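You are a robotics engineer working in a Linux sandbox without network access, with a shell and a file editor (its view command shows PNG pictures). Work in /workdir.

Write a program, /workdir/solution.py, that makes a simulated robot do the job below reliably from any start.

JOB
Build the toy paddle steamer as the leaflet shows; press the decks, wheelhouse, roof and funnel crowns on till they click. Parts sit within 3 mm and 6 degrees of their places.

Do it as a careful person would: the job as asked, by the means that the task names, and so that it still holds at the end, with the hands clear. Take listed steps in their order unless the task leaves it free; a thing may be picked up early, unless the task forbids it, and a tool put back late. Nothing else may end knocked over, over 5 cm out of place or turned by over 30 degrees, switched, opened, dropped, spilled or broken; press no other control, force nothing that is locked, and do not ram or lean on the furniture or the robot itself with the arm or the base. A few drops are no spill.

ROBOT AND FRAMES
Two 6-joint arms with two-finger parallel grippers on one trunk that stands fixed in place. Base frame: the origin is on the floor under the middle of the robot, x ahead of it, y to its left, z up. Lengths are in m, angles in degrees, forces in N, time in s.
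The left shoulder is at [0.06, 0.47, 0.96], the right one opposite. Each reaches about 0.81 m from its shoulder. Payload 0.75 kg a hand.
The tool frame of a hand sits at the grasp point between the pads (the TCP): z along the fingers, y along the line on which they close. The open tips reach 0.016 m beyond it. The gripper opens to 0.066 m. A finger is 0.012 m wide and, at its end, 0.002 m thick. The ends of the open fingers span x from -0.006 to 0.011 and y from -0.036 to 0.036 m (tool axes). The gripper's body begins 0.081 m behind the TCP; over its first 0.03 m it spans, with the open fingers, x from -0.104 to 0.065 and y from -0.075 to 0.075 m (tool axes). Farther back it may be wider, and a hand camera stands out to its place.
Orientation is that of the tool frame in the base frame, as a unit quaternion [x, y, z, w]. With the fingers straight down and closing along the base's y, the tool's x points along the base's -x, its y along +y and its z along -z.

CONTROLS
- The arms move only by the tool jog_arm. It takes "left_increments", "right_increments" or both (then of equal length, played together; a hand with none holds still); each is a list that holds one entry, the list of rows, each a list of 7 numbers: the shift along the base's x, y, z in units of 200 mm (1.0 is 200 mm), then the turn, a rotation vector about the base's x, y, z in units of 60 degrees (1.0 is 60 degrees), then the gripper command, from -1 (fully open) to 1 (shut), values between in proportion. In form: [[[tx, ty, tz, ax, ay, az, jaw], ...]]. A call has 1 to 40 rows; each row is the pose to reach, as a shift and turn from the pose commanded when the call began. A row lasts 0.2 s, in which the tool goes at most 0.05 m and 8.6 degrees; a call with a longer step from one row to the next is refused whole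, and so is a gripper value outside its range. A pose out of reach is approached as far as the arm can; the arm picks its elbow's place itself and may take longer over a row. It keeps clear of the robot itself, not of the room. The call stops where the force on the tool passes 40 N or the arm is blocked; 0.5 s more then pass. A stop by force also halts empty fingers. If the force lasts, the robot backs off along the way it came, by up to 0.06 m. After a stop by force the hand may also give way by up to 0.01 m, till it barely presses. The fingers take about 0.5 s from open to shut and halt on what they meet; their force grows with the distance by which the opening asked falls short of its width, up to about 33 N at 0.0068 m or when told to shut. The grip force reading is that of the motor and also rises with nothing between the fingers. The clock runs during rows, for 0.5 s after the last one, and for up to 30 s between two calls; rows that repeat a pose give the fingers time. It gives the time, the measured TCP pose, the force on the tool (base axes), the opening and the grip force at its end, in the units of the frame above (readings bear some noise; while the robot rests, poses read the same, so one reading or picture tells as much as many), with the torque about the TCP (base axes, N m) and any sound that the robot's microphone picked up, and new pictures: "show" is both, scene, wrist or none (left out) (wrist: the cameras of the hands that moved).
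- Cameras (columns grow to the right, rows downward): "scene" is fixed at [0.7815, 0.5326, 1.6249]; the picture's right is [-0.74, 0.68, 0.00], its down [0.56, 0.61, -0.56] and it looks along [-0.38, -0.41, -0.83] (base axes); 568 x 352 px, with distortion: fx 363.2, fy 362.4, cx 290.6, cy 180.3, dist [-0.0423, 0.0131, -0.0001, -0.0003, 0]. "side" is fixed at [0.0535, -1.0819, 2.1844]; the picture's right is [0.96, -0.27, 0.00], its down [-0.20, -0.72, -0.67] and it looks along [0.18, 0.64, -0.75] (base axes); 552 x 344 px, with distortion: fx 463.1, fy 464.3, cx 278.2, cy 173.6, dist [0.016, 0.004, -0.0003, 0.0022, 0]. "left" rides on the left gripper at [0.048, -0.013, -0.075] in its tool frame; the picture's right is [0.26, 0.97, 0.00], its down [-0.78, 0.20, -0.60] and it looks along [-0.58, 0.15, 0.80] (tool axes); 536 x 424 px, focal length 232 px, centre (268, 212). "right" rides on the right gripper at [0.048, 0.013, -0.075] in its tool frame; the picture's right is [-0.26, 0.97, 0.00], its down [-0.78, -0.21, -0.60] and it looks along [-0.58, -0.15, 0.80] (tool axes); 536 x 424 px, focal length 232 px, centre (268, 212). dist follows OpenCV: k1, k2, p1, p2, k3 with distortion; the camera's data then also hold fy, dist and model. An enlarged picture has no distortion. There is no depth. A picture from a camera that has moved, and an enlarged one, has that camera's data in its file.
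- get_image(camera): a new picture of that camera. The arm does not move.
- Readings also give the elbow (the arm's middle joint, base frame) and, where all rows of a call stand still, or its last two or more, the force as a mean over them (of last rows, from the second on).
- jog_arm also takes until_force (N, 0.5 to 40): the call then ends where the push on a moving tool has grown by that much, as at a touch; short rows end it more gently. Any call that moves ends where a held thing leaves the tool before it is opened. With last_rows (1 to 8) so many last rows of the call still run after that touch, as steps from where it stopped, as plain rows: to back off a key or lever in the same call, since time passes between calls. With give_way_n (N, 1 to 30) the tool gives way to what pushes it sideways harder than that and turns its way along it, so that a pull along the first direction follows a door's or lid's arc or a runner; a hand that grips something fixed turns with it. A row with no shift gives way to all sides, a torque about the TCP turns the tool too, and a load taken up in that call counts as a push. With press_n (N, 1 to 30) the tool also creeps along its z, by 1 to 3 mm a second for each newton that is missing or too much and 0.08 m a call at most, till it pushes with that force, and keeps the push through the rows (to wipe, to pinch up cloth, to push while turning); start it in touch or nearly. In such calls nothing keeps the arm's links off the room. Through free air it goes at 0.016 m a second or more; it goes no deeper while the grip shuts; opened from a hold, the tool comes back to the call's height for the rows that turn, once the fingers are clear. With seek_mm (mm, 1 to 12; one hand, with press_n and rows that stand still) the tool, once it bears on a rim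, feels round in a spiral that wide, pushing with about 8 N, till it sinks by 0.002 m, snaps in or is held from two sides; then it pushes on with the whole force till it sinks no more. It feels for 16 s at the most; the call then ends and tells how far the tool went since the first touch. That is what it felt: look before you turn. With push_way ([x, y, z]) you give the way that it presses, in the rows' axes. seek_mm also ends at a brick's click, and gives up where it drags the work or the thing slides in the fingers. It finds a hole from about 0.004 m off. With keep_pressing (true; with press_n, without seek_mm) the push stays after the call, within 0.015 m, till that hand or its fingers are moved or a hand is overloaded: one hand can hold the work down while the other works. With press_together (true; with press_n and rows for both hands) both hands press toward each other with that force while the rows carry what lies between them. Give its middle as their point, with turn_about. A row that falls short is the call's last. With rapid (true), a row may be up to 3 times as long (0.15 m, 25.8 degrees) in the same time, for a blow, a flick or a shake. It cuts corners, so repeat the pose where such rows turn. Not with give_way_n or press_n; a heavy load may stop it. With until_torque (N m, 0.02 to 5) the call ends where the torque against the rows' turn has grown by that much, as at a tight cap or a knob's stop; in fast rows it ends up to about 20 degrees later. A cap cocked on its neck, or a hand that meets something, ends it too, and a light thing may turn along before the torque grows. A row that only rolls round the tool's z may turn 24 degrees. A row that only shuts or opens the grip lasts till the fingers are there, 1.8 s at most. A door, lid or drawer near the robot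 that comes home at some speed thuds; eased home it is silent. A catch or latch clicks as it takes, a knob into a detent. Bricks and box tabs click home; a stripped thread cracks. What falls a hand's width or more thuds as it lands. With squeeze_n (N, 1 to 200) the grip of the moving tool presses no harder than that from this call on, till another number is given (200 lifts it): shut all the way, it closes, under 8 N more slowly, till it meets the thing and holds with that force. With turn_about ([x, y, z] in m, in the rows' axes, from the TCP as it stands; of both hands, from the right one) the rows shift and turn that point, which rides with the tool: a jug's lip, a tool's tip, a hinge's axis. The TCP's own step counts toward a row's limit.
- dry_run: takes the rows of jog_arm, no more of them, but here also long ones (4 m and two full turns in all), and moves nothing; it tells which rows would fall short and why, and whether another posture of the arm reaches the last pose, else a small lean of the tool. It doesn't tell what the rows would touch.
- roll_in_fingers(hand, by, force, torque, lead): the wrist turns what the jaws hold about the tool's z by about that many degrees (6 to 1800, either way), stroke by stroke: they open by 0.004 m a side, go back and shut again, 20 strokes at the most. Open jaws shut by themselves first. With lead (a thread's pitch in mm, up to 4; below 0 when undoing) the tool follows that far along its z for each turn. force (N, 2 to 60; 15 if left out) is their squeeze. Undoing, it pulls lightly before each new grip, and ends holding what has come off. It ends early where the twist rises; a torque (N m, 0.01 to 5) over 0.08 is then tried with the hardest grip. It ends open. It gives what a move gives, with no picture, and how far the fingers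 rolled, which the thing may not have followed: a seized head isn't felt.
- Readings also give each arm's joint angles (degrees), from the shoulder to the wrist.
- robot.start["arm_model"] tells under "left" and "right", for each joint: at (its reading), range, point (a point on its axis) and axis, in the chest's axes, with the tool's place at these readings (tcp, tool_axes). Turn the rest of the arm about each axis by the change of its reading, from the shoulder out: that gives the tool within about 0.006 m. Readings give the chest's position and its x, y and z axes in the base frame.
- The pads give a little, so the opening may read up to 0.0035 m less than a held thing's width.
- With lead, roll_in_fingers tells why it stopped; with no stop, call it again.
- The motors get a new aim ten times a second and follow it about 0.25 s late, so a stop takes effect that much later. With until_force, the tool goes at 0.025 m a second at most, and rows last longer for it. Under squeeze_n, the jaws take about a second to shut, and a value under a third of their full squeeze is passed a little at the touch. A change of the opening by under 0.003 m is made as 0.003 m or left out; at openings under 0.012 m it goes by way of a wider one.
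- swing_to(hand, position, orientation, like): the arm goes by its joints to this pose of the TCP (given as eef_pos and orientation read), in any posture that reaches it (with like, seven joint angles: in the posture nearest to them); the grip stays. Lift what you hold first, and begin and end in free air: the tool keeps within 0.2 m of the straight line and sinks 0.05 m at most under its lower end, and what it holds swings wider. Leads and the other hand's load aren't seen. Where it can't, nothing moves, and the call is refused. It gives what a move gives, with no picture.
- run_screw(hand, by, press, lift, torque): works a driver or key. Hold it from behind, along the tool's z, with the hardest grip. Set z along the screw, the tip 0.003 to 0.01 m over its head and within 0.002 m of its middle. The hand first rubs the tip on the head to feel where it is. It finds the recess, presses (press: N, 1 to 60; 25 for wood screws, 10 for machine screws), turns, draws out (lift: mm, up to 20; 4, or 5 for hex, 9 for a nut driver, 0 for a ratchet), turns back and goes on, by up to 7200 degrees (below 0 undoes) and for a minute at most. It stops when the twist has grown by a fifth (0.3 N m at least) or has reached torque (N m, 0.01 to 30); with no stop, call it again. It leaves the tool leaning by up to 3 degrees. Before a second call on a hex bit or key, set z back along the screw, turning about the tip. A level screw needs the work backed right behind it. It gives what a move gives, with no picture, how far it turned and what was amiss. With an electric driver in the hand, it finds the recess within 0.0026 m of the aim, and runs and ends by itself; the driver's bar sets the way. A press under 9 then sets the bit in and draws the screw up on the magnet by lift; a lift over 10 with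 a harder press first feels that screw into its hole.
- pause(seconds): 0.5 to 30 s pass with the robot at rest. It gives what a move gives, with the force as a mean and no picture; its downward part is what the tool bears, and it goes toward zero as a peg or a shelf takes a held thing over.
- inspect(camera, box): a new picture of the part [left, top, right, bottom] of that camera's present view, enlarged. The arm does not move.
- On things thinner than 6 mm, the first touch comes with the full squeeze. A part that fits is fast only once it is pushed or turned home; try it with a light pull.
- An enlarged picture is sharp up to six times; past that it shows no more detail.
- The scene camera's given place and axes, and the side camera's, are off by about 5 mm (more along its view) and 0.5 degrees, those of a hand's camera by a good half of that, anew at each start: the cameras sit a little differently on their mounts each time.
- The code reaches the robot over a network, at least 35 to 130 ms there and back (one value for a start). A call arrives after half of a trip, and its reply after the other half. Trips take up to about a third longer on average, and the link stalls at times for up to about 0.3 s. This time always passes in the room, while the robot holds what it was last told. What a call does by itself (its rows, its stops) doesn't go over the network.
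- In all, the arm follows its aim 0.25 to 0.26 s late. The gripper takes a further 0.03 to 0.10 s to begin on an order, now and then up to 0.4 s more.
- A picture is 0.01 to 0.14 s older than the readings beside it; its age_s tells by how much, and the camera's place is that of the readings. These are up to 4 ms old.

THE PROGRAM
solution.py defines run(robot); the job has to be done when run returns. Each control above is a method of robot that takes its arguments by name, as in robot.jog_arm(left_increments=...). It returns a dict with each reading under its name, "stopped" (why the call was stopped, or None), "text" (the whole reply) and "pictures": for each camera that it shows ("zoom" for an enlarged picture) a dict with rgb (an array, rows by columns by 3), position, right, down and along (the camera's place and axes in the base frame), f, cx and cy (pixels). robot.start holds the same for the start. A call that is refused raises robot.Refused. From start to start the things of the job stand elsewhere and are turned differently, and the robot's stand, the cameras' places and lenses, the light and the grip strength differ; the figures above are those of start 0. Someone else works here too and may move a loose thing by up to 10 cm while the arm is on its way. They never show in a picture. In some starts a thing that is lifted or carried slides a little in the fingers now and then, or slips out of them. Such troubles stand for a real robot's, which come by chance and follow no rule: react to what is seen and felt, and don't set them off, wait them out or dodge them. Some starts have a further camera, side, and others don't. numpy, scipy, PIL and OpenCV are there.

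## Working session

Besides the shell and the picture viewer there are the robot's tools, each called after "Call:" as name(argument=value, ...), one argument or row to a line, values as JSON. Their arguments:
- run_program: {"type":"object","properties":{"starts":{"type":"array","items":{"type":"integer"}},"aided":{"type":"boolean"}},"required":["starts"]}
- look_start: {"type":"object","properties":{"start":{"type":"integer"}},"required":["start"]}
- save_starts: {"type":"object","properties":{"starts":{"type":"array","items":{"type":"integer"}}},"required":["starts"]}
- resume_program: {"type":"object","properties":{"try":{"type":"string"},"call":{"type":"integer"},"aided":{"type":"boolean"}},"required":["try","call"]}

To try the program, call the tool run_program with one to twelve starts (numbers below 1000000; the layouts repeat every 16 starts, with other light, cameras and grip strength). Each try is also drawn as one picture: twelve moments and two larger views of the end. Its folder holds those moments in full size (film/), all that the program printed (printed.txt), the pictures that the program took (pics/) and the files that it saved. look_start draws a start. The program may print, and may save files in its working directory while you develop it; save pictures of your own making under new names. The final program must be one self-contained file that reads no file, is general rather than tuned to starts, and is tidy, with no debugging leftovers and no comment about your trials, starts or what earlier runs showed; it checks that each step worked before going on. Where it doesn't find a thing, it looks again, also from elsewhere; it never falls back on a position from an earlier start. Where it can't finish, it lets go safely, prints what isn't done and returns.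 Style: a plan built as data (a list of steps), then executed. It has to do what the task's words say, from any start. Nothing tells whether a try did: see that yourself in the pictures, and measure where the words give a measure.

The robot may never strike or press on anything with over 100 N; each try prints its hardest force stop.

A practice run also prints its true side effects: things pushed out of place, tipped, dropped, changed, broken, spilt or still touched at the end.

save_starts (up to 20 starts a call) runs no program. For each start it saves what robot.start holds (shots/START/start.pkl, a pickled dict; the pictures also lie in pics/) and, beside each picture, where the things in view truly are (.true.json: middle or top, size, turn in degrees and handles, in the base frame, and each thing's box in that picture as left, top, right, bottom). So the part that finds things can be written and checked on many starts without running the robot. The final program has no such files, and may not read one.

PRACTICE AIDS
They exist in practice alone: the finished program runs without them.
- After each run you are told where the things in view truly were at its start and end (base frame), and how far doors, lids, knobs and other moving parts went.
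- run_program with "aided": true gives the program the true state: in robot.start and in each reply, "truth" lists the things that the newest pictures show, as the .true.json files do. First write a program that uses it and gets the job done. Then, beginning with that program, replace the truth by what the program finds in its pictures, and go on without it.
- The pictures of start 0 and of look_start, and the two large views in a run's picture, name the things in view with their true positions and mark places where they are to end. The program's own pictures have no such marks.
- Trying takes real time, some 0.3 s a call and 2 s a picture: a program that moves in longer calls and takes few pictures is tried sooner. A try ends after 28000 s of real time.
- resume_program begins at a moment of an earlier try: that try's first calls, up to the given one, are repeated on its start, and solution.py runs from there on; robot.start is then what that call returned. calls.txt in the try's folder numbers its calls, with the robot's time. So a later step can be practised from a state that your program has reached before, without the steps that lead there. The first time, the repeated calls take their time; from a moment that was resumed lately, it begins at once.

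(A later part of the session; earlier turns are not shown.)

```bash
cd /workdir && cat src/j_work.py
```

```text
from i_look import *


# ---------------------------------------------------------------- picking and placing

SHOVE = spread(5, 5, 0, 0, 0, 4)                    # how a thing may have been pushed on the table
TUMBLE = spread(4, 4, 4, 8, 8, 8)                   # and how, if it doesn't stand flat on it
SEATED = spread(0.2, 0.2, 0.2, 0.2, 0.2, 0.3)       # how a fitted part may sit in its seat
PRESSES = (8, 15, 22, 28, 33, 38)                   # the forces that are tried in turn (N)
NUDGES = ((0, 0), (0, 0), (1, 0), (-1, 0), (0, 1), (0, -1))     # where to aim in turn if a part jams (mm)
# How far past the walls the leading corner aims (mm) and how the part is pitched and rolled (degrees), by stage.
TUCKING = ((-3, -3, 6, 7), (-3, 1.5, 6, 7), (-3, 2.5, 6, 2), (-3, 4.5, 6, 2),
           (1.5, 1, 6, 0), (3.5, 1, 0.7, 0), (6, 1, 0.7, 0))
RACK_SEATS = [Step('rack', MAST, 'rack', at(z=4), 14),
              *(Step('rack', PILLAR, 'rack', at(45 * k, -44, 10.7), 7.3) for k in range(4))]


def slip(thing, arm, along, pitch):
    """The covariance of a held part's sliding down (mm) and turning (degrees) between the pads."""
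    down = np.r_[arm.tool.pose[2, :3] * along * MM, 0, 0, 0]
    about = lever(thing.local[:3, 3] - PINCH)
    return about @ (spread(along / 3, along / 8, along / 3, pitch / 3, pitch, pitch / 3) + np.outer(down, down)) @ about.T


@dataclass
class Sight:
    view: View
    shows_part: bool        # where it was thought to be
    allows_base: bool       # false if the view shows that its carrier is gone


class Handler(Lookout):
    """A bench whose arms take parts and set them down."""

    def base_of(self, carrier):
        """The thing on the table that a carrier is or belongs to; None for the table."""
        return None if carrier is self.table else carrier if carrier.parent is self.table else self.fitted['hull']

    def look(self, arm, thing, carrier, points):
        """Measure a part and what bears it or is to bear it, in a view of these points (None: the whole view)."""
        view, base = self.photograph(arm, points), self.base_of(carrier)
        base_quality = self.measure(view, base, SHOVE) if base else None
        if base and carrier is not base:
            self.measure(view, carrier)
        flat = not base and abs(thing.pose[2, 2]) > math.cos(3 * DEG)
        slack = slip(thing, arm, 4, 8) if thing is arm.load else SHOVE if flat else TUMBLE
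        quality = self.measure(view, thing, None if points is None else slack) or 0
        self.looked(view)  # DEV
        return Sight(view, quality > GOOD_FIT, base_quality is None or base_quality > GOOD_FIT)

    def look_at(self, arm, thing, widely=False):
        return self.look(arm, thing, thing.parent, np.vstack(thing.corners + SWAY[:, None] * widely))

    def approach(self, arm, aim, height, tolerance):
        """Lower the tool to `aim(height)`, correcting its sideways miss on the last bit of the way (mm)."""
        for extra in (2, 0.7, 0, 0, 0):
            arm.slide(aim(height + extra))
            miss = (carry(arm.tool.pose, PINCH) - carry(aim(height), PINCH)) / MM
            self.note('  approach', round(height), extra, miss.round(1), 'TOUCH' * arm.touching)  # DEV
            if arm.touching or length(miss[:2]) < tolerance and abs(miss[2]) < 2 * tolerance:
                break
        if length(miss) > 4.5:
            raise Mishap('the hand cannot get to its place')

    def reach_for(self, errand):
        """Bring the fingers down to a part, watching it on the way."""
        arm, thing = errand.arm, errand.thing
        top = max(thing.corners[:, 2].max() - carry(errand.source(0), PINCH)[2], 0) / MM
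        arm.gap = max(errand.gaps[0], 20 * MM)
        self.travel(arm, errand.source(top + 30))
        arm.gap = errand.gaps[0]
        for heights in ((), (top + 7,), (top + 1, 0)):
            for height in heights:
                self.approach(arm, errand.source, height, 1.5 if height else 0.8)
            sight = self.look_at(arm, thing, widely=not heights)
            if not heights and mistaken(self, sight.view, thing):
                raise Mishap(f'the {thing.kind.name} lies another way round')
            if not sight.shows_part:
                raise Mishap(f'the {thing.kind.name} is not where it was', thing)

    def tow(self, tow):
        arm, thing = tow.arm, tow.thing
        self.reach_for(tow)
        thing.put(self.table, inverse(self.table.pose) @ tow.result, spread(6, 6, 0.1, 0.05, 0.05, 6))
        arm.slide(shifted(arm.tool.pose, tow.pull), 0.03)
        arm.slide(at(z=30) @ shifted(arm.tool.pose, -5 * MM * unit(tow.pull)))
        if not self.look_at(arm, thing, widely=True).shows_part:
            raise Mishap(f'the {thing.kind.name} did not follow the fingers', thing)

    def pick(self, leg):
        arm, thing = leg.arm, leg.thing
        self.reach_for(leg)
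        arm.grip(0)
        self.note('grip', arm.opening / MM, leg.width / MM)  # DEV
        if abs(arm.opening - leg.width + MM) > 2.8 * MM:
            arm.grip(min(max(leg.gaps[0], arm.opening + 6 * MM), WIDEST))
            raise Mishap(f'the fingers did not close on the {thing.kind.name}', thing)
        thing.attach(arm.tool)
        squaring = twist_between(at(), frame(-PINCH) @ inverse(leg.grasp) @ inverse(thing.base) @ frame(PINCH))
        thing.base = nudged(frame(PINCH), squaring * (0, 1, 0, 1, 0, 1)) @ frame(-PINCH) @ thing.base
        skid = np.r_[np.cross(Y, arm.tool.pose[2, :3]) * leg.width / 2 * length(squaring[3::2]), 0, 0, 0]
        thing.loosen(slip(thing, arm, 0.7, 2) + spread(0.6, 0.6, 0.3, 1, 0, 1) + np.outer(skid, skid))
        arm.load = thing

    def check_load(self, arm, carrier, points=()):
        """Measure the held part, in a view that takes in these points too (None: the whole view)."""
        thing = arm.load
        thing.loosen(slip(thing, arm, 0.3, 0.5))
        sight = self.look(arm, thing, carrier, None if points is None else np.vstack([thing.corners, *points]))
        if not sight.shows_part and not self.look(arm, thing, carrier, thing.corners).shows_part:
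            raise Mishap(f'the {thing.kind.name} has shifted in the fingers')
        return sight

    def bring(self, leg):
        """Lift the held part and take it to above its seat; where it hides that, look from beside it first."""
        def sighted(aside):
            self.travel(arm, shifted(leg.target(leg.step.depth + 25), aside * MM * abeam))
            return not base or self.check_load(arm, leg.carrier, None).allows_base

        arm, base = leg.arm, self.base_of(leg.carrier)
        abeam = leg.carrier.pose[:3, 1] * np.sign(carry(inverse(leg.carrier.pose), SHOULDERS[arm.side])[1])
        arm.slide(at(z=25) @ arm.tool.pose, 0.06)
        self.check_load(arm, self.table)
        self.note('inhand', (twist_between(leg.grasp, inverse(leg.thing.local)) / np.repeat([MM, DEG], 3)).round(1))  # DEV
        if base and leg.thing.kind in (MAIN_DECK, UPPER_DECK) or not sighted(0):
            if not sighted(65):
                raise Mishap(f'the {base.kind.name} is not where it was', base)
            sighted(0)

    def align(self, leg):
        """Lower the held part to just above the mouth of its seat, watching both."""
        for height, tolerance in ((11, 2), (5, 1.2)):
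            self.approach(leg.arm, leg.target, leg.step.depth + height, tolerance)
            self.check_load(leg.arm, leg.carrier, carry(leg.carrier.pose @ leg.step.seat, leg.thing.shape.corners))
        self.approach(leg.arm, leg.target, leg.step.depth + 1.5, 0.6 if leg.step.depth else 2)
        self.note('mouth', leg.miss.round(1))  # DEV

    def tuck(self, leg):
        """Dip one corner of the held part into its seat, draw it up against the walls and level the part."""
        def offsets(corner):
            x, y, _ = np.sign(corner)
            return [at(x * ahead, y * aside) @ frame(corner, turn(Y * x * pitch * DEG) @ turn(-X * y * roll * DEG)) @ frame(-corner)
                    for ahead, aside, pitch, roll in TUCKING]

        corners = carry(leg.step.seat, leg.thing.shape.solids[0].body.outlines[0])
        choice = np.array([offsets(corner) for corner in corners if abs(corner[1]) > corners[:, 1].max() - MM])
        tools = replace(leg, offset=choice).target(leg.step.depth)
        costs = strain(leg.arm, tools) + self.relief(leg.thing).crowding(tools, leg.width)
        stages = leg.offset @ choice[costs.clip(max=99).sum(1).argmin()]
        self.note('tuck', costs.sum(1).round(1))  # DEV
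        self.align(replace(leg, offset=stages[0]))
        for leg.offset in stages:
            leg.arm.slide(leg.target(leg.step.depth / 2), 0.04, free=False)
            self.state(leg.arm, 'tucked', twist_between(leg.target(leg.step.depth / 2), leg.arm.tool.pose) / np.repeat([MM, DEG], 3))  # DEV
        leg.offset = at(*leg.miss[:2])
        leg.carrier.loosen(SHOVE)

    def insert(self, leg):
        """Lower the held part into its seat and press on it; tells whether it went in."""
        def press(force):
            arm.press(force)
            self.state(arm, 'push %d' % force, leg.miss)  # DEV

        arm, step, start = leg.arm, leg.step, max(leg.miss[2], leg.step.drop)
        arm.sounds.clear()
        for height in np.linspace(start, step.drop, 2 + int((start - step.drop) / 4.6))[1:]:
            arm.slide(leg.target(height), 0.03, free=False)
            if step.drop and step.depth:
                self.check_load(arm, leg.carrier)
            self.state(arm, 'down %.1f' % height, leg.miss)  # DEV
            for force in (8, 13) if step.depth else ():
                if leg.miss[2] > height + 2.5 and force < step.force:
                    press(force)
            if step.depth and leg.miss[2] > max(height + 2.5, step.depth - 2.2):
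                return False
        if step.drop or not step.depth:
            return True
        for force in (force for force in PRESSES if force < step.force):
            press(force)
            if arm.clicked or force > 8 and (leg.miss[2] > 3.3 if step.click else leg.miss[2] < force / 12):
                break
        press(3)
        stubborn = step.click and force == PRESSES[-1] and not arm.sounds
        return arm.clicked or leg.miss[2] < 2.6 and not stubborn

    def tamp(self, leg):
        """Press a part till it clicks, with the fingertips on its rim."""
        def aim(height):
            return at(z=top + height) @ thing.pose @ leg.grasp

        arm, thing = leg.arm, leg.thing
        top = (thing.corners[:, 2].max() - carry(thing.pose @ leg.grasp, finger_points(0))[:, 2].min()) / MM
        arm.grip(leg.width - 5.2 * MM)
        for _ in range(3):
            self.approach(arm, aim, 8, 1.5)
            self.look_at(arm, thing)
            self.approach(arm, aim, 1.5, 0.6)
            arm.sounds.clear()
            arm.slide(aim(-1), free=False)
            for force in (*PRESSES, 3):
                if force == 3 or not arm.clicked and arm.tool.pose[2, 3] > aim(-3)[2, 3]:
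                    arm.press(force)
                    self.state(arm, 'tamp %d' % force, (arm.tool.pose - aim(0))[:3, 3] / MM)  # DEV
            arm.slide(aim(16), 0.06)
            if arm.clicked:
                return
        raise Mishap(f'the {thing.kind.name} does not click')

    def place(self, leg):
        arm, thing, step, carrier = leg.arm, leg.thing, leg.step, leg.carrier
        for attempt, nudge in enumerate(NUDGES):
            leg.offset = at(*nudge)
            if attempt or not leg.engaged:
                self.bring(leg)
                (self.tuck if step.tucked else self.align)(leg)
            if self.insert(leg):
                break
        else:
            raise Mishap(f'the {thing.kind.name} does not go in', self.base_of(carrier))
        if step.depth:
            self.base_of(carrier).loosen(SHOVE / 9)
            self.belief.absorb(carrier, thing, step.seat @ inverse(leg.twin), np.diag([1, 1, 0, 0, 0, 0]) / (0.7 * MM) ** 2)
        thing.put(carrier, step.seat @ inverse(leg.twin), spread(0.7, 0.7, 1.5, 1.5, 1.5, 3) if step.depth else spread(2, 2, 0.1, 0.05, 0.05, 3))
        arm.load = None
        arm.grip(leg.gaps[1])
        arm.slide(at(z=25) @ arm.tool.pose, 0.06)
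        if step.click and not arm.clicked:
            self.tamp(leg)
        self.check_seat(leg)

    def check_seat(self, leg):
        """Make sure by sight that a part sits where it was to go."""
        thing, step = leg.thing, leg.step
        sight = self.look_at(leg.arm, thing)
        turned = turn_vector((inverse(step.seat) @ thing.local @ leg.twin)[:3, :3]) / DEG
        self.note('PLACED', step.name, thing.kind.name, leg.miss.round(1), turned.round(1))  # DEV
        if not sight.shows_part and not step.click:
            raise Mishap(f'the {thing.kind.name} is not where it was put', thing)
        if step.depth:
            askew = length(turned[:2]) > 5 or thing.kind.symmetry == 1 and abs(turned[2]) > 3.5
            if (length(leg.miss[:2]) > 2.5 or leg.miss[2] > 2.5 or askew) and not step.click:
                raise Mishap(f'the {thing.kind.name} is not in its seat')
            thing.put(leg.carrier, step.seat, SEATED)


# ---------------------------------------------------------------- building

class Defeat(Exception):
    """The job cannot be finished."""


class Builder(Handler):
    def __init__(self, robot):
        super().__init__(robot)
        self.site = None
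        self.way_back = None
        self.whim = 0

    def stops(self, choice, final):
        return [(step, self.fitted[step.onto].pose @ step.seat, cost, final) for step, cost in choice.items()]

    def layovers(self, thing, ups):
        """Where a part could be put for a while, and what each place costs."""
        others = [other for other in self.things if other is not thing]
        berth = carry(self.site, HULL.shape.corners * (1.15, 1.5, 1))
        choice = resting_places(self, thing, ups, [other.corners for other in others] + [berth] * (thing.kind is not HULL))
        for step in RACK_SEATS if 'rack' in self.fitted else ():
            place = (self.fitted['rack'].pose @ step.seat)[:2, 3]
            if step.kind is thing.kind and all(length(other.corners[:, :2] - place).min() > 15 * MM for other in self.loose):
                choice[step] = 2
        return choice

    def next_leg(self, thing, step):
        """The next pick and place on a part's way to its seat, if there is one."""
        relief, goal = self.relief(thing), self.stops({step: 0}, True)
        leg = first_leg(self, relief, thing, goal)
        for ups, dearest in (((thing.kind.up,), 4 * HANDLING), (thing.kind.rests, np.inf)):
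            if not leg or leg.cost > dearest:
                leg = first_leg(self, relief, thing, goal + self.stops(self.layovers(thing, ups), False))
        return leg

    def leg_aside(self, thing, other):
        """A pick and place that takes a part out of another's way, if there is one."""
        berth = (self.site @ BERTHS[next(step.name for step in PLAN if step.kind is thing.kind)])[:3, 3]
        for ups in ((thing.kind.up,), thing.kind.rests):
            choice = self.layovers(thing, ups)
            for step, pose, _, _ in self.stops(choice, True):
                choice[step] += min(4 * HANDLING, *(stretch(arm, berth) + stretch(arm, pose[:3, 3]) for arm in self.arms))
                choice[step] += 20 * hindrance(carry(pose, thing.shape.corners), other) * (other.kind is not HULL)
            if choice and (leg := first_leg(self, self.relief(thing), thing, self.stops(choice, True))):
                return leg
        return None

    def in_the_way(self, thing):
        """A loose part that lies on this one or where the boat is built."""
        for other in self.loose:
            covering = other.kind is FLAG and other.middle[2] > self.floor + 7.5 * MM
            covering = covering and (self.ground.under([other.corners]) & self.ground.under([thing.corners])).any()
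            if other is not thing and (covering or berth_gap(self.site, other) < (0 if thing.kind is HULL else -10 * MM)):
                yield other

    def reversal(self, leg):
        """The leg that puts a part back where it is now."""
        thing, rack = leg.thing, self.fitted.get('rack')
        racked = rack and thing.kind is not HULL and self.ground.under([rack.corners])[self.ground.cells(thing.middle)]
        onto, depth = ('rack', 14) if racked else ('table', 0)
        step = Step(onto, thing.kind, onto, inverse(self.fitted[onto].pose) @ thing.pose, depth, drop=1)
        return replace(leg, step=step, carrier=self.fitted[onto], twin=at(), gaps=leg.gaps[::-1])

    def next_errand(self, step):
        """What to do next toward a step: clear the way, carry the part, pull it within reach or make room for that."""
        parts = [thing for thing in self.of_kind(step.kind) if thing not in self.fitted.values()]
        if not parts or HULL in self.missing:
            raise Mishap(f'no {(HULL if parts else step.kind).name} is to be seen')
        part = parts[0]
        errand = (cheapest(self.leg_aside(other, part) for other in self.in_the_way(part))
                  or cheapest(self.next_leg(thing, step) for thing in parts)
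                  or cheapest(tows(self, part))
                  or cheapest(self.leg_aside(other, part) for other in blocker(self, part)))
        if not errand:
            raise Mishap(f'the {step.kind.name} cannot be reached', part)
        return errand

    def advance(self, step):
        """Run one errand toward a step; tells whether that completed it."""
        if 'hull' in self.fitted:
            self.site = self.fitted['hull'].pose
        leg = self.next_errand(step)
        self.noted_leg(leg)  # DEV
        if isinstance(leg, Tow):
            self.tow(leg)
            return False
        self.way_back = self.reversal(leg)
        self.pick(leg)
        self.place(leg)
        if leg.step is step:
            self.fitted[step.name] = leg.thing
            if step.kind is not HULL:
                self.fitted['hull'].take_aboard(leg.thing)
        return leg.step is step

    def perform(self, step):
        """Work at a step until it is done, choosing grasps the more freely the more went wrong."""
        self.whim, trouble = 0, f'the {step.name} could not be brought to its seat'
        for _ in range(16):
            try:
                if self.advance(step):
                    return
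            except Mishap as mishap:
                self.note('MISHAP', mishap.args[0])  # DEV
                self.whim, trouble = self.whim + 0.5, mishap.args[0]
                self.recover(*mishap.args[1:])
        raise Defeat(trouble)

    def recover(self, lost=None):
        """After a mishap, put down what is held and find again what went astray."""
        self.astray = [lost] if lost else []
        for arm in self.arms:
            if arm.load and arm.opening > self.way_back.width / 2:
                with contextlib.suppress(Mishap):
                    self.place(self.way_back)
            if arm.load:
                self.astray.append(arm.load)
                self.let_go(arm)
        near = self.astray[0].middle if self.astray else self.site[:3, 3]
        self.astray += [rider for thing in self.astray for rider in thing.riders]
        self.things = [thing for thing in self.things if thing not in self.astray]
        with contextlib.suppress(Mishap):
            self.hunt(near)
        self.astray = []

    def let_go(self, arm):
        """Lower whatever is still in the fingers to where it came from, and open them."""
        leg = self.way_back
        with contextlib.suppress(Mishap):
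            if arm.opening > MM:
                origin = at(z=3) @ self.fitted[leg.step.onto].pose @ leg.step.seat @ leg.reach
                self.travel(arm, origin)
                arm.slide(origin, 0.03, free=False)
        arm.load.attach(self.table)
        arm.load = None
        arm.grip(leg.gaps[1])

    def site_hull(self):
        if HULL in self.missing:
            raise Defeat('no hull is to be seen')
        hull = self.of_kind(HULL)[0]
        self.site = building_site(self, hull)
        if np.allclose(self.site, hull.pose):
            self.fitted['hull'] = hull
        else:
            self.perform(Step('hull', HULL, 'table', inverse(self.table.pose) @ self.site, 0))

    def retire(self):
        """Put down what is still held and take both hands clear."""
        for arm in self.arms:
            with contextlib.suppress(Mishap):
                if arm.load:
                    self.let_go(arm)
                self.park(arm)


def run(robot, Builder=Builder):
    builder = Builder(robot)
    try:
        builder.take_stock()
        builder.site_hull()
        for step in PLAN:
            if step.name in builder.fitted: continue  # DEV
            builder.perform(step)
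    except (Defeat, Mishap) as reason:
        print(f'Stopped: {reason.args[0]}. Not done:', ', '.join(step.name for step in PLAN if step.name not in builder.fitted))
    finally:
        builder.retire()
```

```bash
cd /workdir && cat src/h_plan.py
```

```text
from g2_search import *


# ---------------------------------------------------------------- keeping clear of things

CLEARANCES = np.array([0, 1, 2, 3, 5, 8]) * MM
CROWDING = np.array([np.inf, 12, 5, 2.5, 1, 0.4, 0])    # the cost of keeping none, one, ... of them


class Relief:
    """The height of the table and some things on a grid of millimetres, and the leaflet stands behind."""

    def __init__(self, placed, ground, floor):
        self.ground, self.floor, self.corner = ground, floor, ground.GRID[0, 0, :2]
        heights = np.full(np.multiply(ground.depth.shape, round(ground.CELL / MM)), floor, np.float32)
        self.layers = [heights]
        for shape, pose in placed:
            cells = self.cells(carry(pose, shape.corners))
            (x0, y0), (x1, y1) = np.min(cells, 1), np.max(cells, 1) + 1
            beneath = np.mgrid[x0:x1, y0:y1].reshape(2, -1).T * MM + self.corner
            eye = carry(pose, shape.middle) + 100 * Z
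            rays = unit(np.insert(beneath, 2, floor, 1) - eye)
            top = eye[2] + cast([(shape, shifted(pose, -eye))], rays)[0] * rays[:, 2]
            heights[x0:x1, y0:y1] = np.maximum(heights[x0:x1, y0:y1], top.reshape(x1 - x0, y1 - y0))
        for step in np.diff(CLEARANCES):
            disc = cv2.getStructuringElement(cv2.MORPH_ELLIPSE, (2 * round(step / MM) + 1,) * 2)
            self.layers.append(cv2.dilate(self.layers[-1], disc) + np.float32(step / 2))

    def cells(self, points):
        return tuple(np.clip((points[..., axis] - self.corner[axis]) / MM + 0.5, 0, size - 1).astype(int)
                     for axis, size in enumerate(self.layers[0].shape))

    def headroom(self, points, layer=-1):
        """How far each set of points could sink before it touches a layer."""
        return (points[..., 2] - self.layers[layer][self.cells(points)]).min(-1)

    def bumps(self, shape, poses):
        """Whether a shape that slid to each of these poses would have run into anything."""
        points = carry_all(poses, skin_points(shape)[::3])
        return (self.headroom(points, 0) < -3 * MM) | (self.ground.stand_gap(points, self.floor).min(-1) < 0)

    def crowding(self, poses, gap):
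        """The cost of the clearance that the hand keeps at each of these poses, and of a blocked view."""
        fingers, body = carry_all(poses, finger_points(round(gap / MM))), carry_all(poses, HAND_BODY)
        cells = np.ravel_multi_index(self.cells(fingers), self.layers[0].shape)
        kept = sum((fingers[..., 2] > layer.take(cells)).all(-1) for layer in self.layers)
        near, far = (self.ground.stand_gap(points, self.floor).min(-1) for points in (fingers[..., ::2, :], body[..., HAND_CORNERS, :]))
        cost = CROWDING[np.minimum(kept, np.searchsorted(CLEARANCES, near / 2))] + 15 * np.exp(-abs(far) / (10 * MM))
        cost += 4 * (self.headroom(carry_all(poses, SIGHT_LINES), 0) < 0)
        return np.where((self.headroom(body) > 0) & (far > 6 * MM), cost, np.inf)


@functools.cache
def finger_points(gap):
    """Points on the fingers, in the tool's frame, when they are this many millimetres apart."""
    points = []
    for solid in finger_pair(gap).solids:
        first, last = solid.body.outlines[[0, -1]]
        inner = Y * math.copysign(gap / 2 * MM, first[0, 1])
        for share in (0, 0.05, 0.12, 0.2, 0.3, 0.42, 0.56, 0.7, 0.85) if solid.exact else (0, 0.3, 0.6):
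            outline = inner + (first + share * (last - first) - inner) * (1 if solid.exact else (1.3, 1.22, 1))
            count = 2 if solid.exact and share < 0.25 else 4
            points += [outline + k / count * (np.roll(outline, 1, 0) - outline) for k in range(count)]
    return np.concatenate(points)


def box_points(x0, x1, half_y, z0, z1):
    """Points on the sides and the front of a box in the tool's frame (mm)."""
    grid = np.mgrid[x0:x1:1j * ((x1 - x0) // 18 + 2), -half_y:half_y:1j * (half_y // 9 + 2), z0:z1:1j * ((z0 - z1) // 22 + 2)]
    shell = np.ones(grid.shape[1:], bool)
    shell[1:-1, 1:-1, 1:] = False
    return grid[:, shell].T * MM


HAND_BODY = np.concatenate([box_points(-28, 28, 77, -79, -112), box_points(36, 70, 34, -64, -112),
                            box_points(-106, -36, 32, -84, -140), box_points(-40, 45, 40, -125, -215)])
HAND_CORNERS = ConvexHull(HAND_BODY).vertices
SIGHT_LINES = np.concatenate([np.linspace(PINCH, np.array([48, y, -75]) * MM, 16)[3:12] for y in (-13, 13)])


@functools.cache
def skin_points(shape):
    """Points all over the convex skin of a shape."""
    hull = ConvexHull(shape.corners)
    shares = np.random.default_rng(0).dirichlet([0.6] * 3, 300)
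    points = np.r_[shape.corners, (shares @ hull.points[hull.simplices]).reshape(-1, 3)]
    return points[np.unique(points // (7 * MM), axis=0, return_index=True)[1]]


# ---------------------------------------------------------------- choosing grasps

LOWEST = np.array([-120, -70, -55, -165, 19, -165]) * DEG
HIGHEST = np.array([120, 66, 80, 165, 118, 165]) * DEG
TRUNK_ROOM = 0.195                                          # how far ahead of the shoulders a hand clears the trunk
SKEWS = (0, 5, -5, 10, -10, 16, -16, 22, -22)               # how far the closing fingers can turn a lying part
OPENINGS = ((16 * MM, 0), (10 * MM, 0.4), (6 * MM, 2))      # how much wider than a part to open, and the cost


@dataclass
class Grasps:
    poses: np.ndarray       # of the tool in the part's frame, by grasp and by look-alike turn of the part
    widths: np.ndarray
    costs: np.ndarray       # by grasp and by opening


@functools.cache
def grasps_of(kind):
    """All the ways in which the hand can hold a part without touching the rest of it."""
    def grazes(pose, gap, shifts):
        return any(kind.shape.contains(carry(pose, finger_points(round(gap)) + shift * MM)) for shift in shifts)

    poses, widths, costs = [], [], []
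    pitches = Rotation.from_rotvec(np.outer(np.arange(0, 360, 5), Y * DEG)).as_matrix()
    for point, heading, width, cost in kind.pinches:
        if heading == 'up':
            bases = [turn(X * 90 * DEG), turn(-X * 90 * DEG)]
        else:
            headings = np.arange(0, 360, 15) if heading is None else np.array([heading, heading + 180])
            bases = [turn(Z * (angle - 90) * DEG) for angle in headings[:max(1, len(headings) // kind.symmetry)]]
        rotations = (np.array(bases)[:, None] @ pitches).reshape(-1, 3, 3)
        for pose in frame(np.array(point) * MM - rotations @ PINCH, rotations):
            row = []
            for spare, extra in OPENINGS[::-1]:
                if grazes(pose, min(width + spare / MM, WIDEST / MM), (Z / 2, 2 * X, -2 * X, 2 * Y, -2 * Y)):
                    break
                row.insert(0, cost + extra)
            if row and not grazes(pose, width + 1.5, (X, -X)) and not kind.shape.contains(carry(pose, HAND_BODY)):
                poses.append(kind.turns @ pose)
                widths.append(width * MM)
                costs.append([np.inf] * (len(OPENINGS) - len(row)) + row)
    return Grasps(np.array(poses), np.array(widths), np.array(costs))


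def strain(arm, poses):
    """How awkward these tool poses, and those a little above them, are for the arm; inf if out of reach."""
    result, downward = np.full(poses.shape[:-2], np.inf), poses[..., 2, 2] < -0.5
    poses = poses[downward]
    sight = unit(poses[:, :3, :3] @ (PINCH - arm.camera.base[:3, 3]))
    total = (np.arccos(np.minimum(-poses[:, 2, 2], 1)) / (22 * DEG)) ** 2 + 5 * np.maximum(-sight[:, 2] - 0.85, 0)
    ahead = (poses[:, :3, 3] - 0.085 * poses[:, :3, 2] - arm.shoulder.pose[:3, 3])[:, 0]
    total += np.exp(np.minimum((TRUNK_ROOM - ahead) / (6 * MM), 9))
    for lift in (0, 50):
        angles = arm.angles_for(at(z=lift) @ poses)
        spare = np.minimum(angles - LOWEST, HIGHEST - angles).min(-1)
        total += np.where(spare > 0, np.exp(-abs(spare) / (8 * DEG)), np.inf)
    result[downward] = total
    return result


@dataclass
class Holds:
    """For each grasp of a part at one pose: its cost, its best look-alike, the tool's pose and the gap."""
    costs: np.ndarray
    twins: np.ndarray
    tools: np.ndarray
    gaps: np.ndarray


def holds(arm, relief, kind, pose, skews=(0,)):
    """Rate the grasps of a part at a pose; the closing fingers may have to turn it by one of `skews`."""
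    grasps = grasps_of(kind)
    count, square = len(grasps.poses), pose @ grasps.poses @ frame(PINCH)
    best = Holds(np.full(count, np.inf), np.zeros(count, int), np.zeros((count, 4, 4)), np.zeros(count))
    for skew in np.multiply(skews, DEG):
        tools = frame(square[..., :3, 3], turn(Z * skew) @ square[..., :3, :3]) @ frame(-PINCH)
        strains = strain(arm, tools) + abs(skew) / (2 * DEG)
        if skew:
            rows = np.flatnonzero(strains.min(1) < best.costs)
            strains[rows] += 10 * relief.bumps(kind.shape, tools[rows, :1] @ np.linalg.inv(grasps.poses[rows, :1]))
        for width, (opening, (spare, _)) in itertools.product(set(grasps.widths), enumerate(OPENINGS)):
            gap = min((width + 12 * MM * math.sin(abs(skew))) / math.cos(skew) + spare, WIDEST)
            least = strains + np.where(grasps.widths == width, grasps.costs[:, opening], np.inf)[:, None]
            for twins in np.argsort(least, 1).T:
                rows = np.flatnonzero(least[np.arange(count), twins] + 0.2 < best.costs)
                if not len(rows):
                    break
                costs = least[rows, twins[rows]] + relief.crowding(tools[rows, twins[rows]], gap)
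                rows, costs = rows[costs < best.costs[rows]], costs[costs < best.costs[rows]]
                best.costs[rows], best.gaps[rows] = costs, gap
                best.twins[rows], best.tools[rows] = twins[rows], tools[rows, twins[rows]]
    return best


# ---------------------------------------------------------------- choosing places and routes

HANDLING = 5    # the cost of one more pick and place


def stretch(arm, points, axes=None):
    """A quick guess at the strain of working at these points, the hand leaning only along `axes` if given."""
    offset = (points - SHOULDERS[arm.side])[..., :2]
    way, least = unit(offset) if axes is None else axes[..., :2], np.inf
    for tilt in range(-50, 51, 10):
        wrist = length(offset - 0.215 * math.sin(tilt * DEG) * way)
        least = np.minimum(least, (tilt / 22) ** 2 + np.exp(np.maximum(wrist - 0.565, 0.25 - wrist) / 0.015))
    return least


def places(kind, ups, ground, floor, taken):
    """Poses at which a part could rest on the table, by attitude and spot, and the room around each."""
    rotations = attitudes(kind, ups)
    spots = ground.GRID[::4, ::4][ground.depth[::4, ::4] > 30 * MM]
    heights = floor - (kind.shape.corners @ rotations[:, 2].T).min(0)
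    poses = frame(spots + heights[:, None, None] * Z, rotations[:, None])
    room = np.min([ndimage.distance_transform_edt(~ground.under(taken)) * ground.CELL, ground.depth,
                   ground.stand_gap(ground.GRID, 0) - 10 * MM], 0)
    outline = skin_points(kind.shape)
    outline = outline[::1 + len(outline) // 150]
    return poses, np.array([room[ground.cells(carry_all(row, outline))].min(-1) for row in poses])


def resting_places(bench, thing, ups, taken):
    """A choice of free places on the table that suit either arm or both, and what each costs."""
    poses, room = places(thing.kind, ups, bench.ground, bench.floor, taken)
    costs = np.where(room > 8 * MM, 8 * np.exp(-room.clip(0) / 0.022), np.inf)
    costs += 3 * length(poses[..., :3, 3] - thing.pose[:3, 3]) + 5 * np.exp(-bench.ground.inland(poses[..., 3]) / 0.03)
    costs += np.where(abs(poses[..., 2, 2]) > 0.9, {MAST: np.inf, PILLAR: 2 * HANDLING}.get(thing.kind, 0), 0)
    left, right = (stretch(arm, poses[0, :, :3, 3]) for arm in bench.arms)
    chosen = {pair for guess in (2 * left, left + right, (left + right) / 3, 2 * right)
              for pair in enumerate((costs + guess).argmin(1))}
    return {Step('table', thing.kind, 'table', inverse(bench.table.pose) @ poses[pair], 0): costs[pair]
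            for pair in sorted(chosen) if costs[pair] < np.inf}


def hindrance(corners, thing):
    """How steeply something with these corners rises beside a part."""
    return np.max((corners[:, 2] - thing.middle[2]) / (length((corners - thing.middle)[:, :2]) + 10 * MM)).clip(0)


def berth_gap(sites, thing):
    """How much room, beyond what the hand needs, a loose part has beside a hull at each of these sites."""
    outline = thing.corners[ConvexHull(thing.corners[:, :2]).vertices]
    local = (np.r_[outline, (outline + np.roll(outline, 1, 0)) / 2] - sites[..., None, :3, 3]) @ sites[..., :3, :3]
    gap = length(np.stack([local[..., 0] - local[..., 0].clip(-125 * MM, 102 * MM), local[..., 1]], -1)).min(-1) - 36 * MM
    built = itertools.takewhile(lambda step: step.kind is not thing.kind, PLAN)
    return gap - 14 * MM - 0.25 * max((BERTHS[step.name][2, 3] for step in built), default=0)


def haulage(sites, thing, fetch, bring):
    """The cost of taking a part to a hull at each of these sites.

    `fetch` and `bring` are the costs of holding it where it lies and where it belongs, by arm, grasp and site.
    """
    gap, layovers = berth_gap(sites, thing), {MAST: 20, PILLAR: 4, MAIN_DECK: 6}.get(thing.kind, 2)
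    passed = 2 * (min(np.min(fetch), 40) + np.min(bring, (0, 1))) + HANDLING * layovers
    direct = 2 * np.maximum(fetch, bring).min((0, 1)) + HANDLING * 2 * np.exp(-gap.clip(0) / 0.012)
    return np.where(gap > 0, np.minimum(direct, passed), passed)


def promising_sites(bench, hull, parts):
    """Some different poses of the hull that seem within reach, and the cost of having it stand there."""
    sites, room = places(HULL, (HULL.up,), bench.ground, bench.floor, [rack.corners for rack in bench.of_kind(RACK)])
    costs = np.r_[0, HANDLING + 8 * np.exp(-room[room > 15 * MM] / 0.022)]
    sites = np.r_[[hull.pose], sites[room > 15 * MM]]
    costs += (np.arccos(np.clip(sites[:, :3, 0] @ hull.pose[:3, 0], -1, 1)) / (70 * DEG)) ** 2
    costs += 130 * np.exp(-bench.ground.inland(sites[:, :3, 3]) / 0.045)
    guesses = costs.copy()
    for step, thing in parts.items():
        berths = (sites @ BERTHS[step.name])[None, :, :3, 3]
        axes = sites[:, :3, 0] if step.kind in (MOTOR, BALLAST, MAIN_DECK, WHEEL, SALOON) else None
        guesses += haulage(sites, thing, [[[stretch(arm, thing.middle)]] for arm in bench.arms],
                           [stretch(arm, berths, axes) for arm in bench.arms])
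    ends, chosen = carry_all(sites, np.array([X, -X]) * 0.1), []
    for _ in range(20):
        chosen.append(guesses.argmin())
        guesses[length(ends - ends[chosen[-1]]).max(1) < 30 * MM] = np.inf
    return sites[chosen], costs[chosen]


def building_site(bench, hull):
    """Where the hull should stand, away from the table's edge, for the arms to reach all seats with least handling."""
    def grasp_costs(kind, pose, placed, skews=(0,)):
        relief = Relief(placed + racks, bench.ground, bench.floor)
        return np.array([holds(arm, relief, kind, pose, skews).costs for arm in bench.arms])

    racks = [(rack.shape, rack.pose) for rack in bench.of_kind(RACK)]
    supply = {kind: iter(bench.of_kind(kind)) for kind in KIT}
    parts = {step: thing for step in PLAN if (thing := next(supply[step.kind], None))}
    (sites, costs), boat = promising_sites(bench, hull, parts), [(HULL.shape, at())]
    for step, thing in parts.items():
        berth = BERTHS[step.name]
        bring = [grasp_costs(step.kind, site @ berth, [(shape, site @ pose) for shape, pose in boat]) for site in sites]
        costs += haulage(sites, thing, grasp_costs(step.kind, thing.pose, [], SKEWS)[..., None], np.stack(bring, -1))
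        boat.append((step.kind.shape, berth))
    bench.site_costs = costs  # DEV
    return sites[costs.argmin()]


@dataclass
class Errand:
    """Something that an arm is to do with a part."""
    arm: Arm
    thing: Thing
    cost: float             # of the part's whole way
    reach: np.ndarray       # the tool's pose in the part's frame when it gets there
    gaps: tuple             # how wide to open when coming and when leaving

    def source(self, height):
        """The tool's pose this far (mm) above where it meets the part."""
        return at(z=height) @ self.thing.pose @ self.reach


@dataclass
class Tow(Errand):
    """Pulling a part over the table with the shut fingers behind it."""
    pull: np.ndarray        # the tool's shift
    result: np.ndarray      # where the part should end


@dataclass
class Leg(Errand):
    """One pick and place."""
    step: Step              # where it leads
    carrier: Node           # what is to bear the part there
    width: float
    grasp: np.ndarray       # the tool's pose in the part's frame once the fingers are closed
    twin: np.ndarray        # the look-alike turn of the part that is to match the seat
    offset: np.ndarray = field(default_factory=at)      # how to aim off the seat, in the carrier's frame

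    def target(self, height):
        """The tool's pose that has the held part this far (mm) above its seat."""
        return self.carrier.pose @ at(z=height) @ self.offset @ self.step.seat @ inverse(self.thing.local @ self.twin)

    @property
    def miss(self):
        """How far the part is from its seat (mm)."""
        middle = self.thing.shape.middle
        return (carry(inverse(self.carrier.pose) @ self.thing.pose @ self.twin, middle) - carry(self.step.seat, middle)) / MM

    @property
    def engaged(self):
        """Whether the part is already in the mouth of its seat and need hardly be turned."""
        askew = length(twist_between(self.arm.tool.pose, self.target(0))[3:]) > 4 * DEG
        return length(self.miss[:2]) < 3 and abs(self.miss[2]) < self.step.depth - 2.2 and not askew


def cheapest(errands):
    return min(filter(None, errands), key=lambda errand: errand.cost, default=None)


def first_leg(bench, relief, thing, stops):
    """The start of the cheapest way to bring a part to a final stop, or None.

    A stop is (its step, its pose, its cost, whether it is final).
    """
    steps, poses, extras, finals = zip((None, thing.pose, 0, False), *stops)
    grasps = grasps_of(thing.kind)
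    skews = (0,) if thing.kind.symmetry == ROUND and thing.upright else SKEWS
    rated = [[holds(arm, relief, thing.kind, pose, (0,) if index else skews) for index, pose in enumerate(poses)]
             for arm in bench.arms]
    costs = np.array([[hold.costs for hold in row] for row in rated]) * (1 + np.c_[[final and step.depth > 0 for step, final in zip(steps, finals)]])
    costs += bench.whim * bench.random.exponential(size=(2, 1, costs.shape[2]))
    legs = np.array([(costs[:, [start]] + costs).min((0, 2)) for start in range(len(poses))]) + HANDLING + extras
    legs += 3 * bench.whim * bench.random.exponential(size=len(poses))
    totals, following, _ = csgraph.dijkstra(legs.T, indices=np.flatnonzero(finals), min_only=True, return_predecessors=True)
    if totals[0] == np.inf:
        return None
    stop = following[0]
    side, row = np.unravel_index((costs[:, 0] + costs[:, stop]).argmin(), costs[:, 0].shape)
    start, end = rated[side][0], rated[side][stop]
    grasp, last = (grasps.poses[row, hold.twins[row]] for hold in (start, end))
    return Leg(bench.arms[side], thing, totals[0], inverse(thing.pose) @ start.tools[row], (start.gaps[row], end.gaps[row]),
               steps[stop], bench.fitted[steps[stop].onto], grasps.widths[row], grasp, grasp @ inverse(last))


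def easiest_hold(bench, relief, kind, pose):
    return min(holds(arm, relief, kind, pose, SKEWS).costs.min() for arm in bench.arms)


@functools.cache
def hooks():
    """Poses of the shut fingers from which they can pull on a point at the origin, against the x axis."""
    turns = [turn(turn(Z * way * DEG) @ Y * -lean * DEG) @ turn(Z * spin * DEG) @ turn(Y * math.pi)
             for lean in range(6, 50, 7) for way in range(-40, 41, 20) for spin in range(-90, 91, 45)]
    poses = frame(rotation=np.array(turns)) @ frame(-PINCH)
    poses = shifted(poses, np.outer(carry_all(poses, finger_points(0))[..., 2].min(1), -Z))
    return np.concatenate([at(x=behind) @ poses for behind in range(10, 32, 4)])


def tows(bench, thing, ignored=()):
    """The ways to pull a part that cannot be grasped to where it can."""
    def rate(relief, tools):
        rows = np.isfinite(costs)
        costs[rows] += relief.crowding(tools[rows], 0)

    whole, around = bench.relief(*ignored), bench.relief(thing, *ignored)
    present = easiest_hold(bench, around, thing.kind, thing.pose)
    level = np.r_[thing.middle[:2], thing.corners[:, 2].min() + 3 * MM]
    for arm, bearing, share in itertools.product(bench.arms, range(-60, 61, 15), (0.12, 0.3, 0.5, 0.7, 0.88)):
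        x, y, _ = level - SHOULDERS[arm.side]
        heading = turn(Z * (math.atan2(y, x) + bearing * DEG))
        away, across = heading[:, 0], (thing.corners - level) @ heading[:, 1]
        eye = level + heading @ (0.3, across.min() + share * np.ptp(across), 0)
        (depth,), _, _, (normal,) = cast([(thing.shape, shifted(thing.pose, -eye))], -away[None])
        for distance in np.array([15, 30, 45]) * MM if normal @ away > 0.85 else ():
            touch, pull = eye - depth * away, -(distance + 5 * MM) * away
            swing = np.cross(touch - level, -away) / (length(touch - level) ** 2 + 0.6 * thing.shape.radius ** 2)
            result = frame(touch - distance * away, turn(distance * swing)) @ shifted(thing.pose, -touch)
            if around.bumps(thing.shape, result) or bench.ground.inland(level + pull) < 20 * MM:
                break
            tools = frame(touch, heading) @ hooks()
            costs = strain(arm, tools) + strain(arm, shifted(tools, pull)) + 2 * abs(tools[:, :3, 1] @ away)
            rate(whole, tools)
            rate(around, shifted(tools, pull))
            if costs.min() < np.inf and (hold := easiest_hold(bench, around, thing.kind, result)) < present - 2:
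                reach = inverse(thing.pose) @ tools[costs.argmin()]
                yield Tow(arm, thing, costs.min() + 2 * hold, reach, (0, 0), pull, result)


def blocker(bench, thing):
    """A neighbour that has to go before a part can be grasped or pulled, if there is one."""
    others = sorted(set(bench.loose) - {thing}, key=lambda other: -hindrance(other.corners, thing))[:4]
    for count in range(len(others) + 1):
        gone = others[:count]
        if easiest_hold(bench, bench.relief(thing, *gone), thing.kind, thing.pose) < np.inf or any(tows(bench, thing, gone)):
            return gone[-1:]
    return []
```

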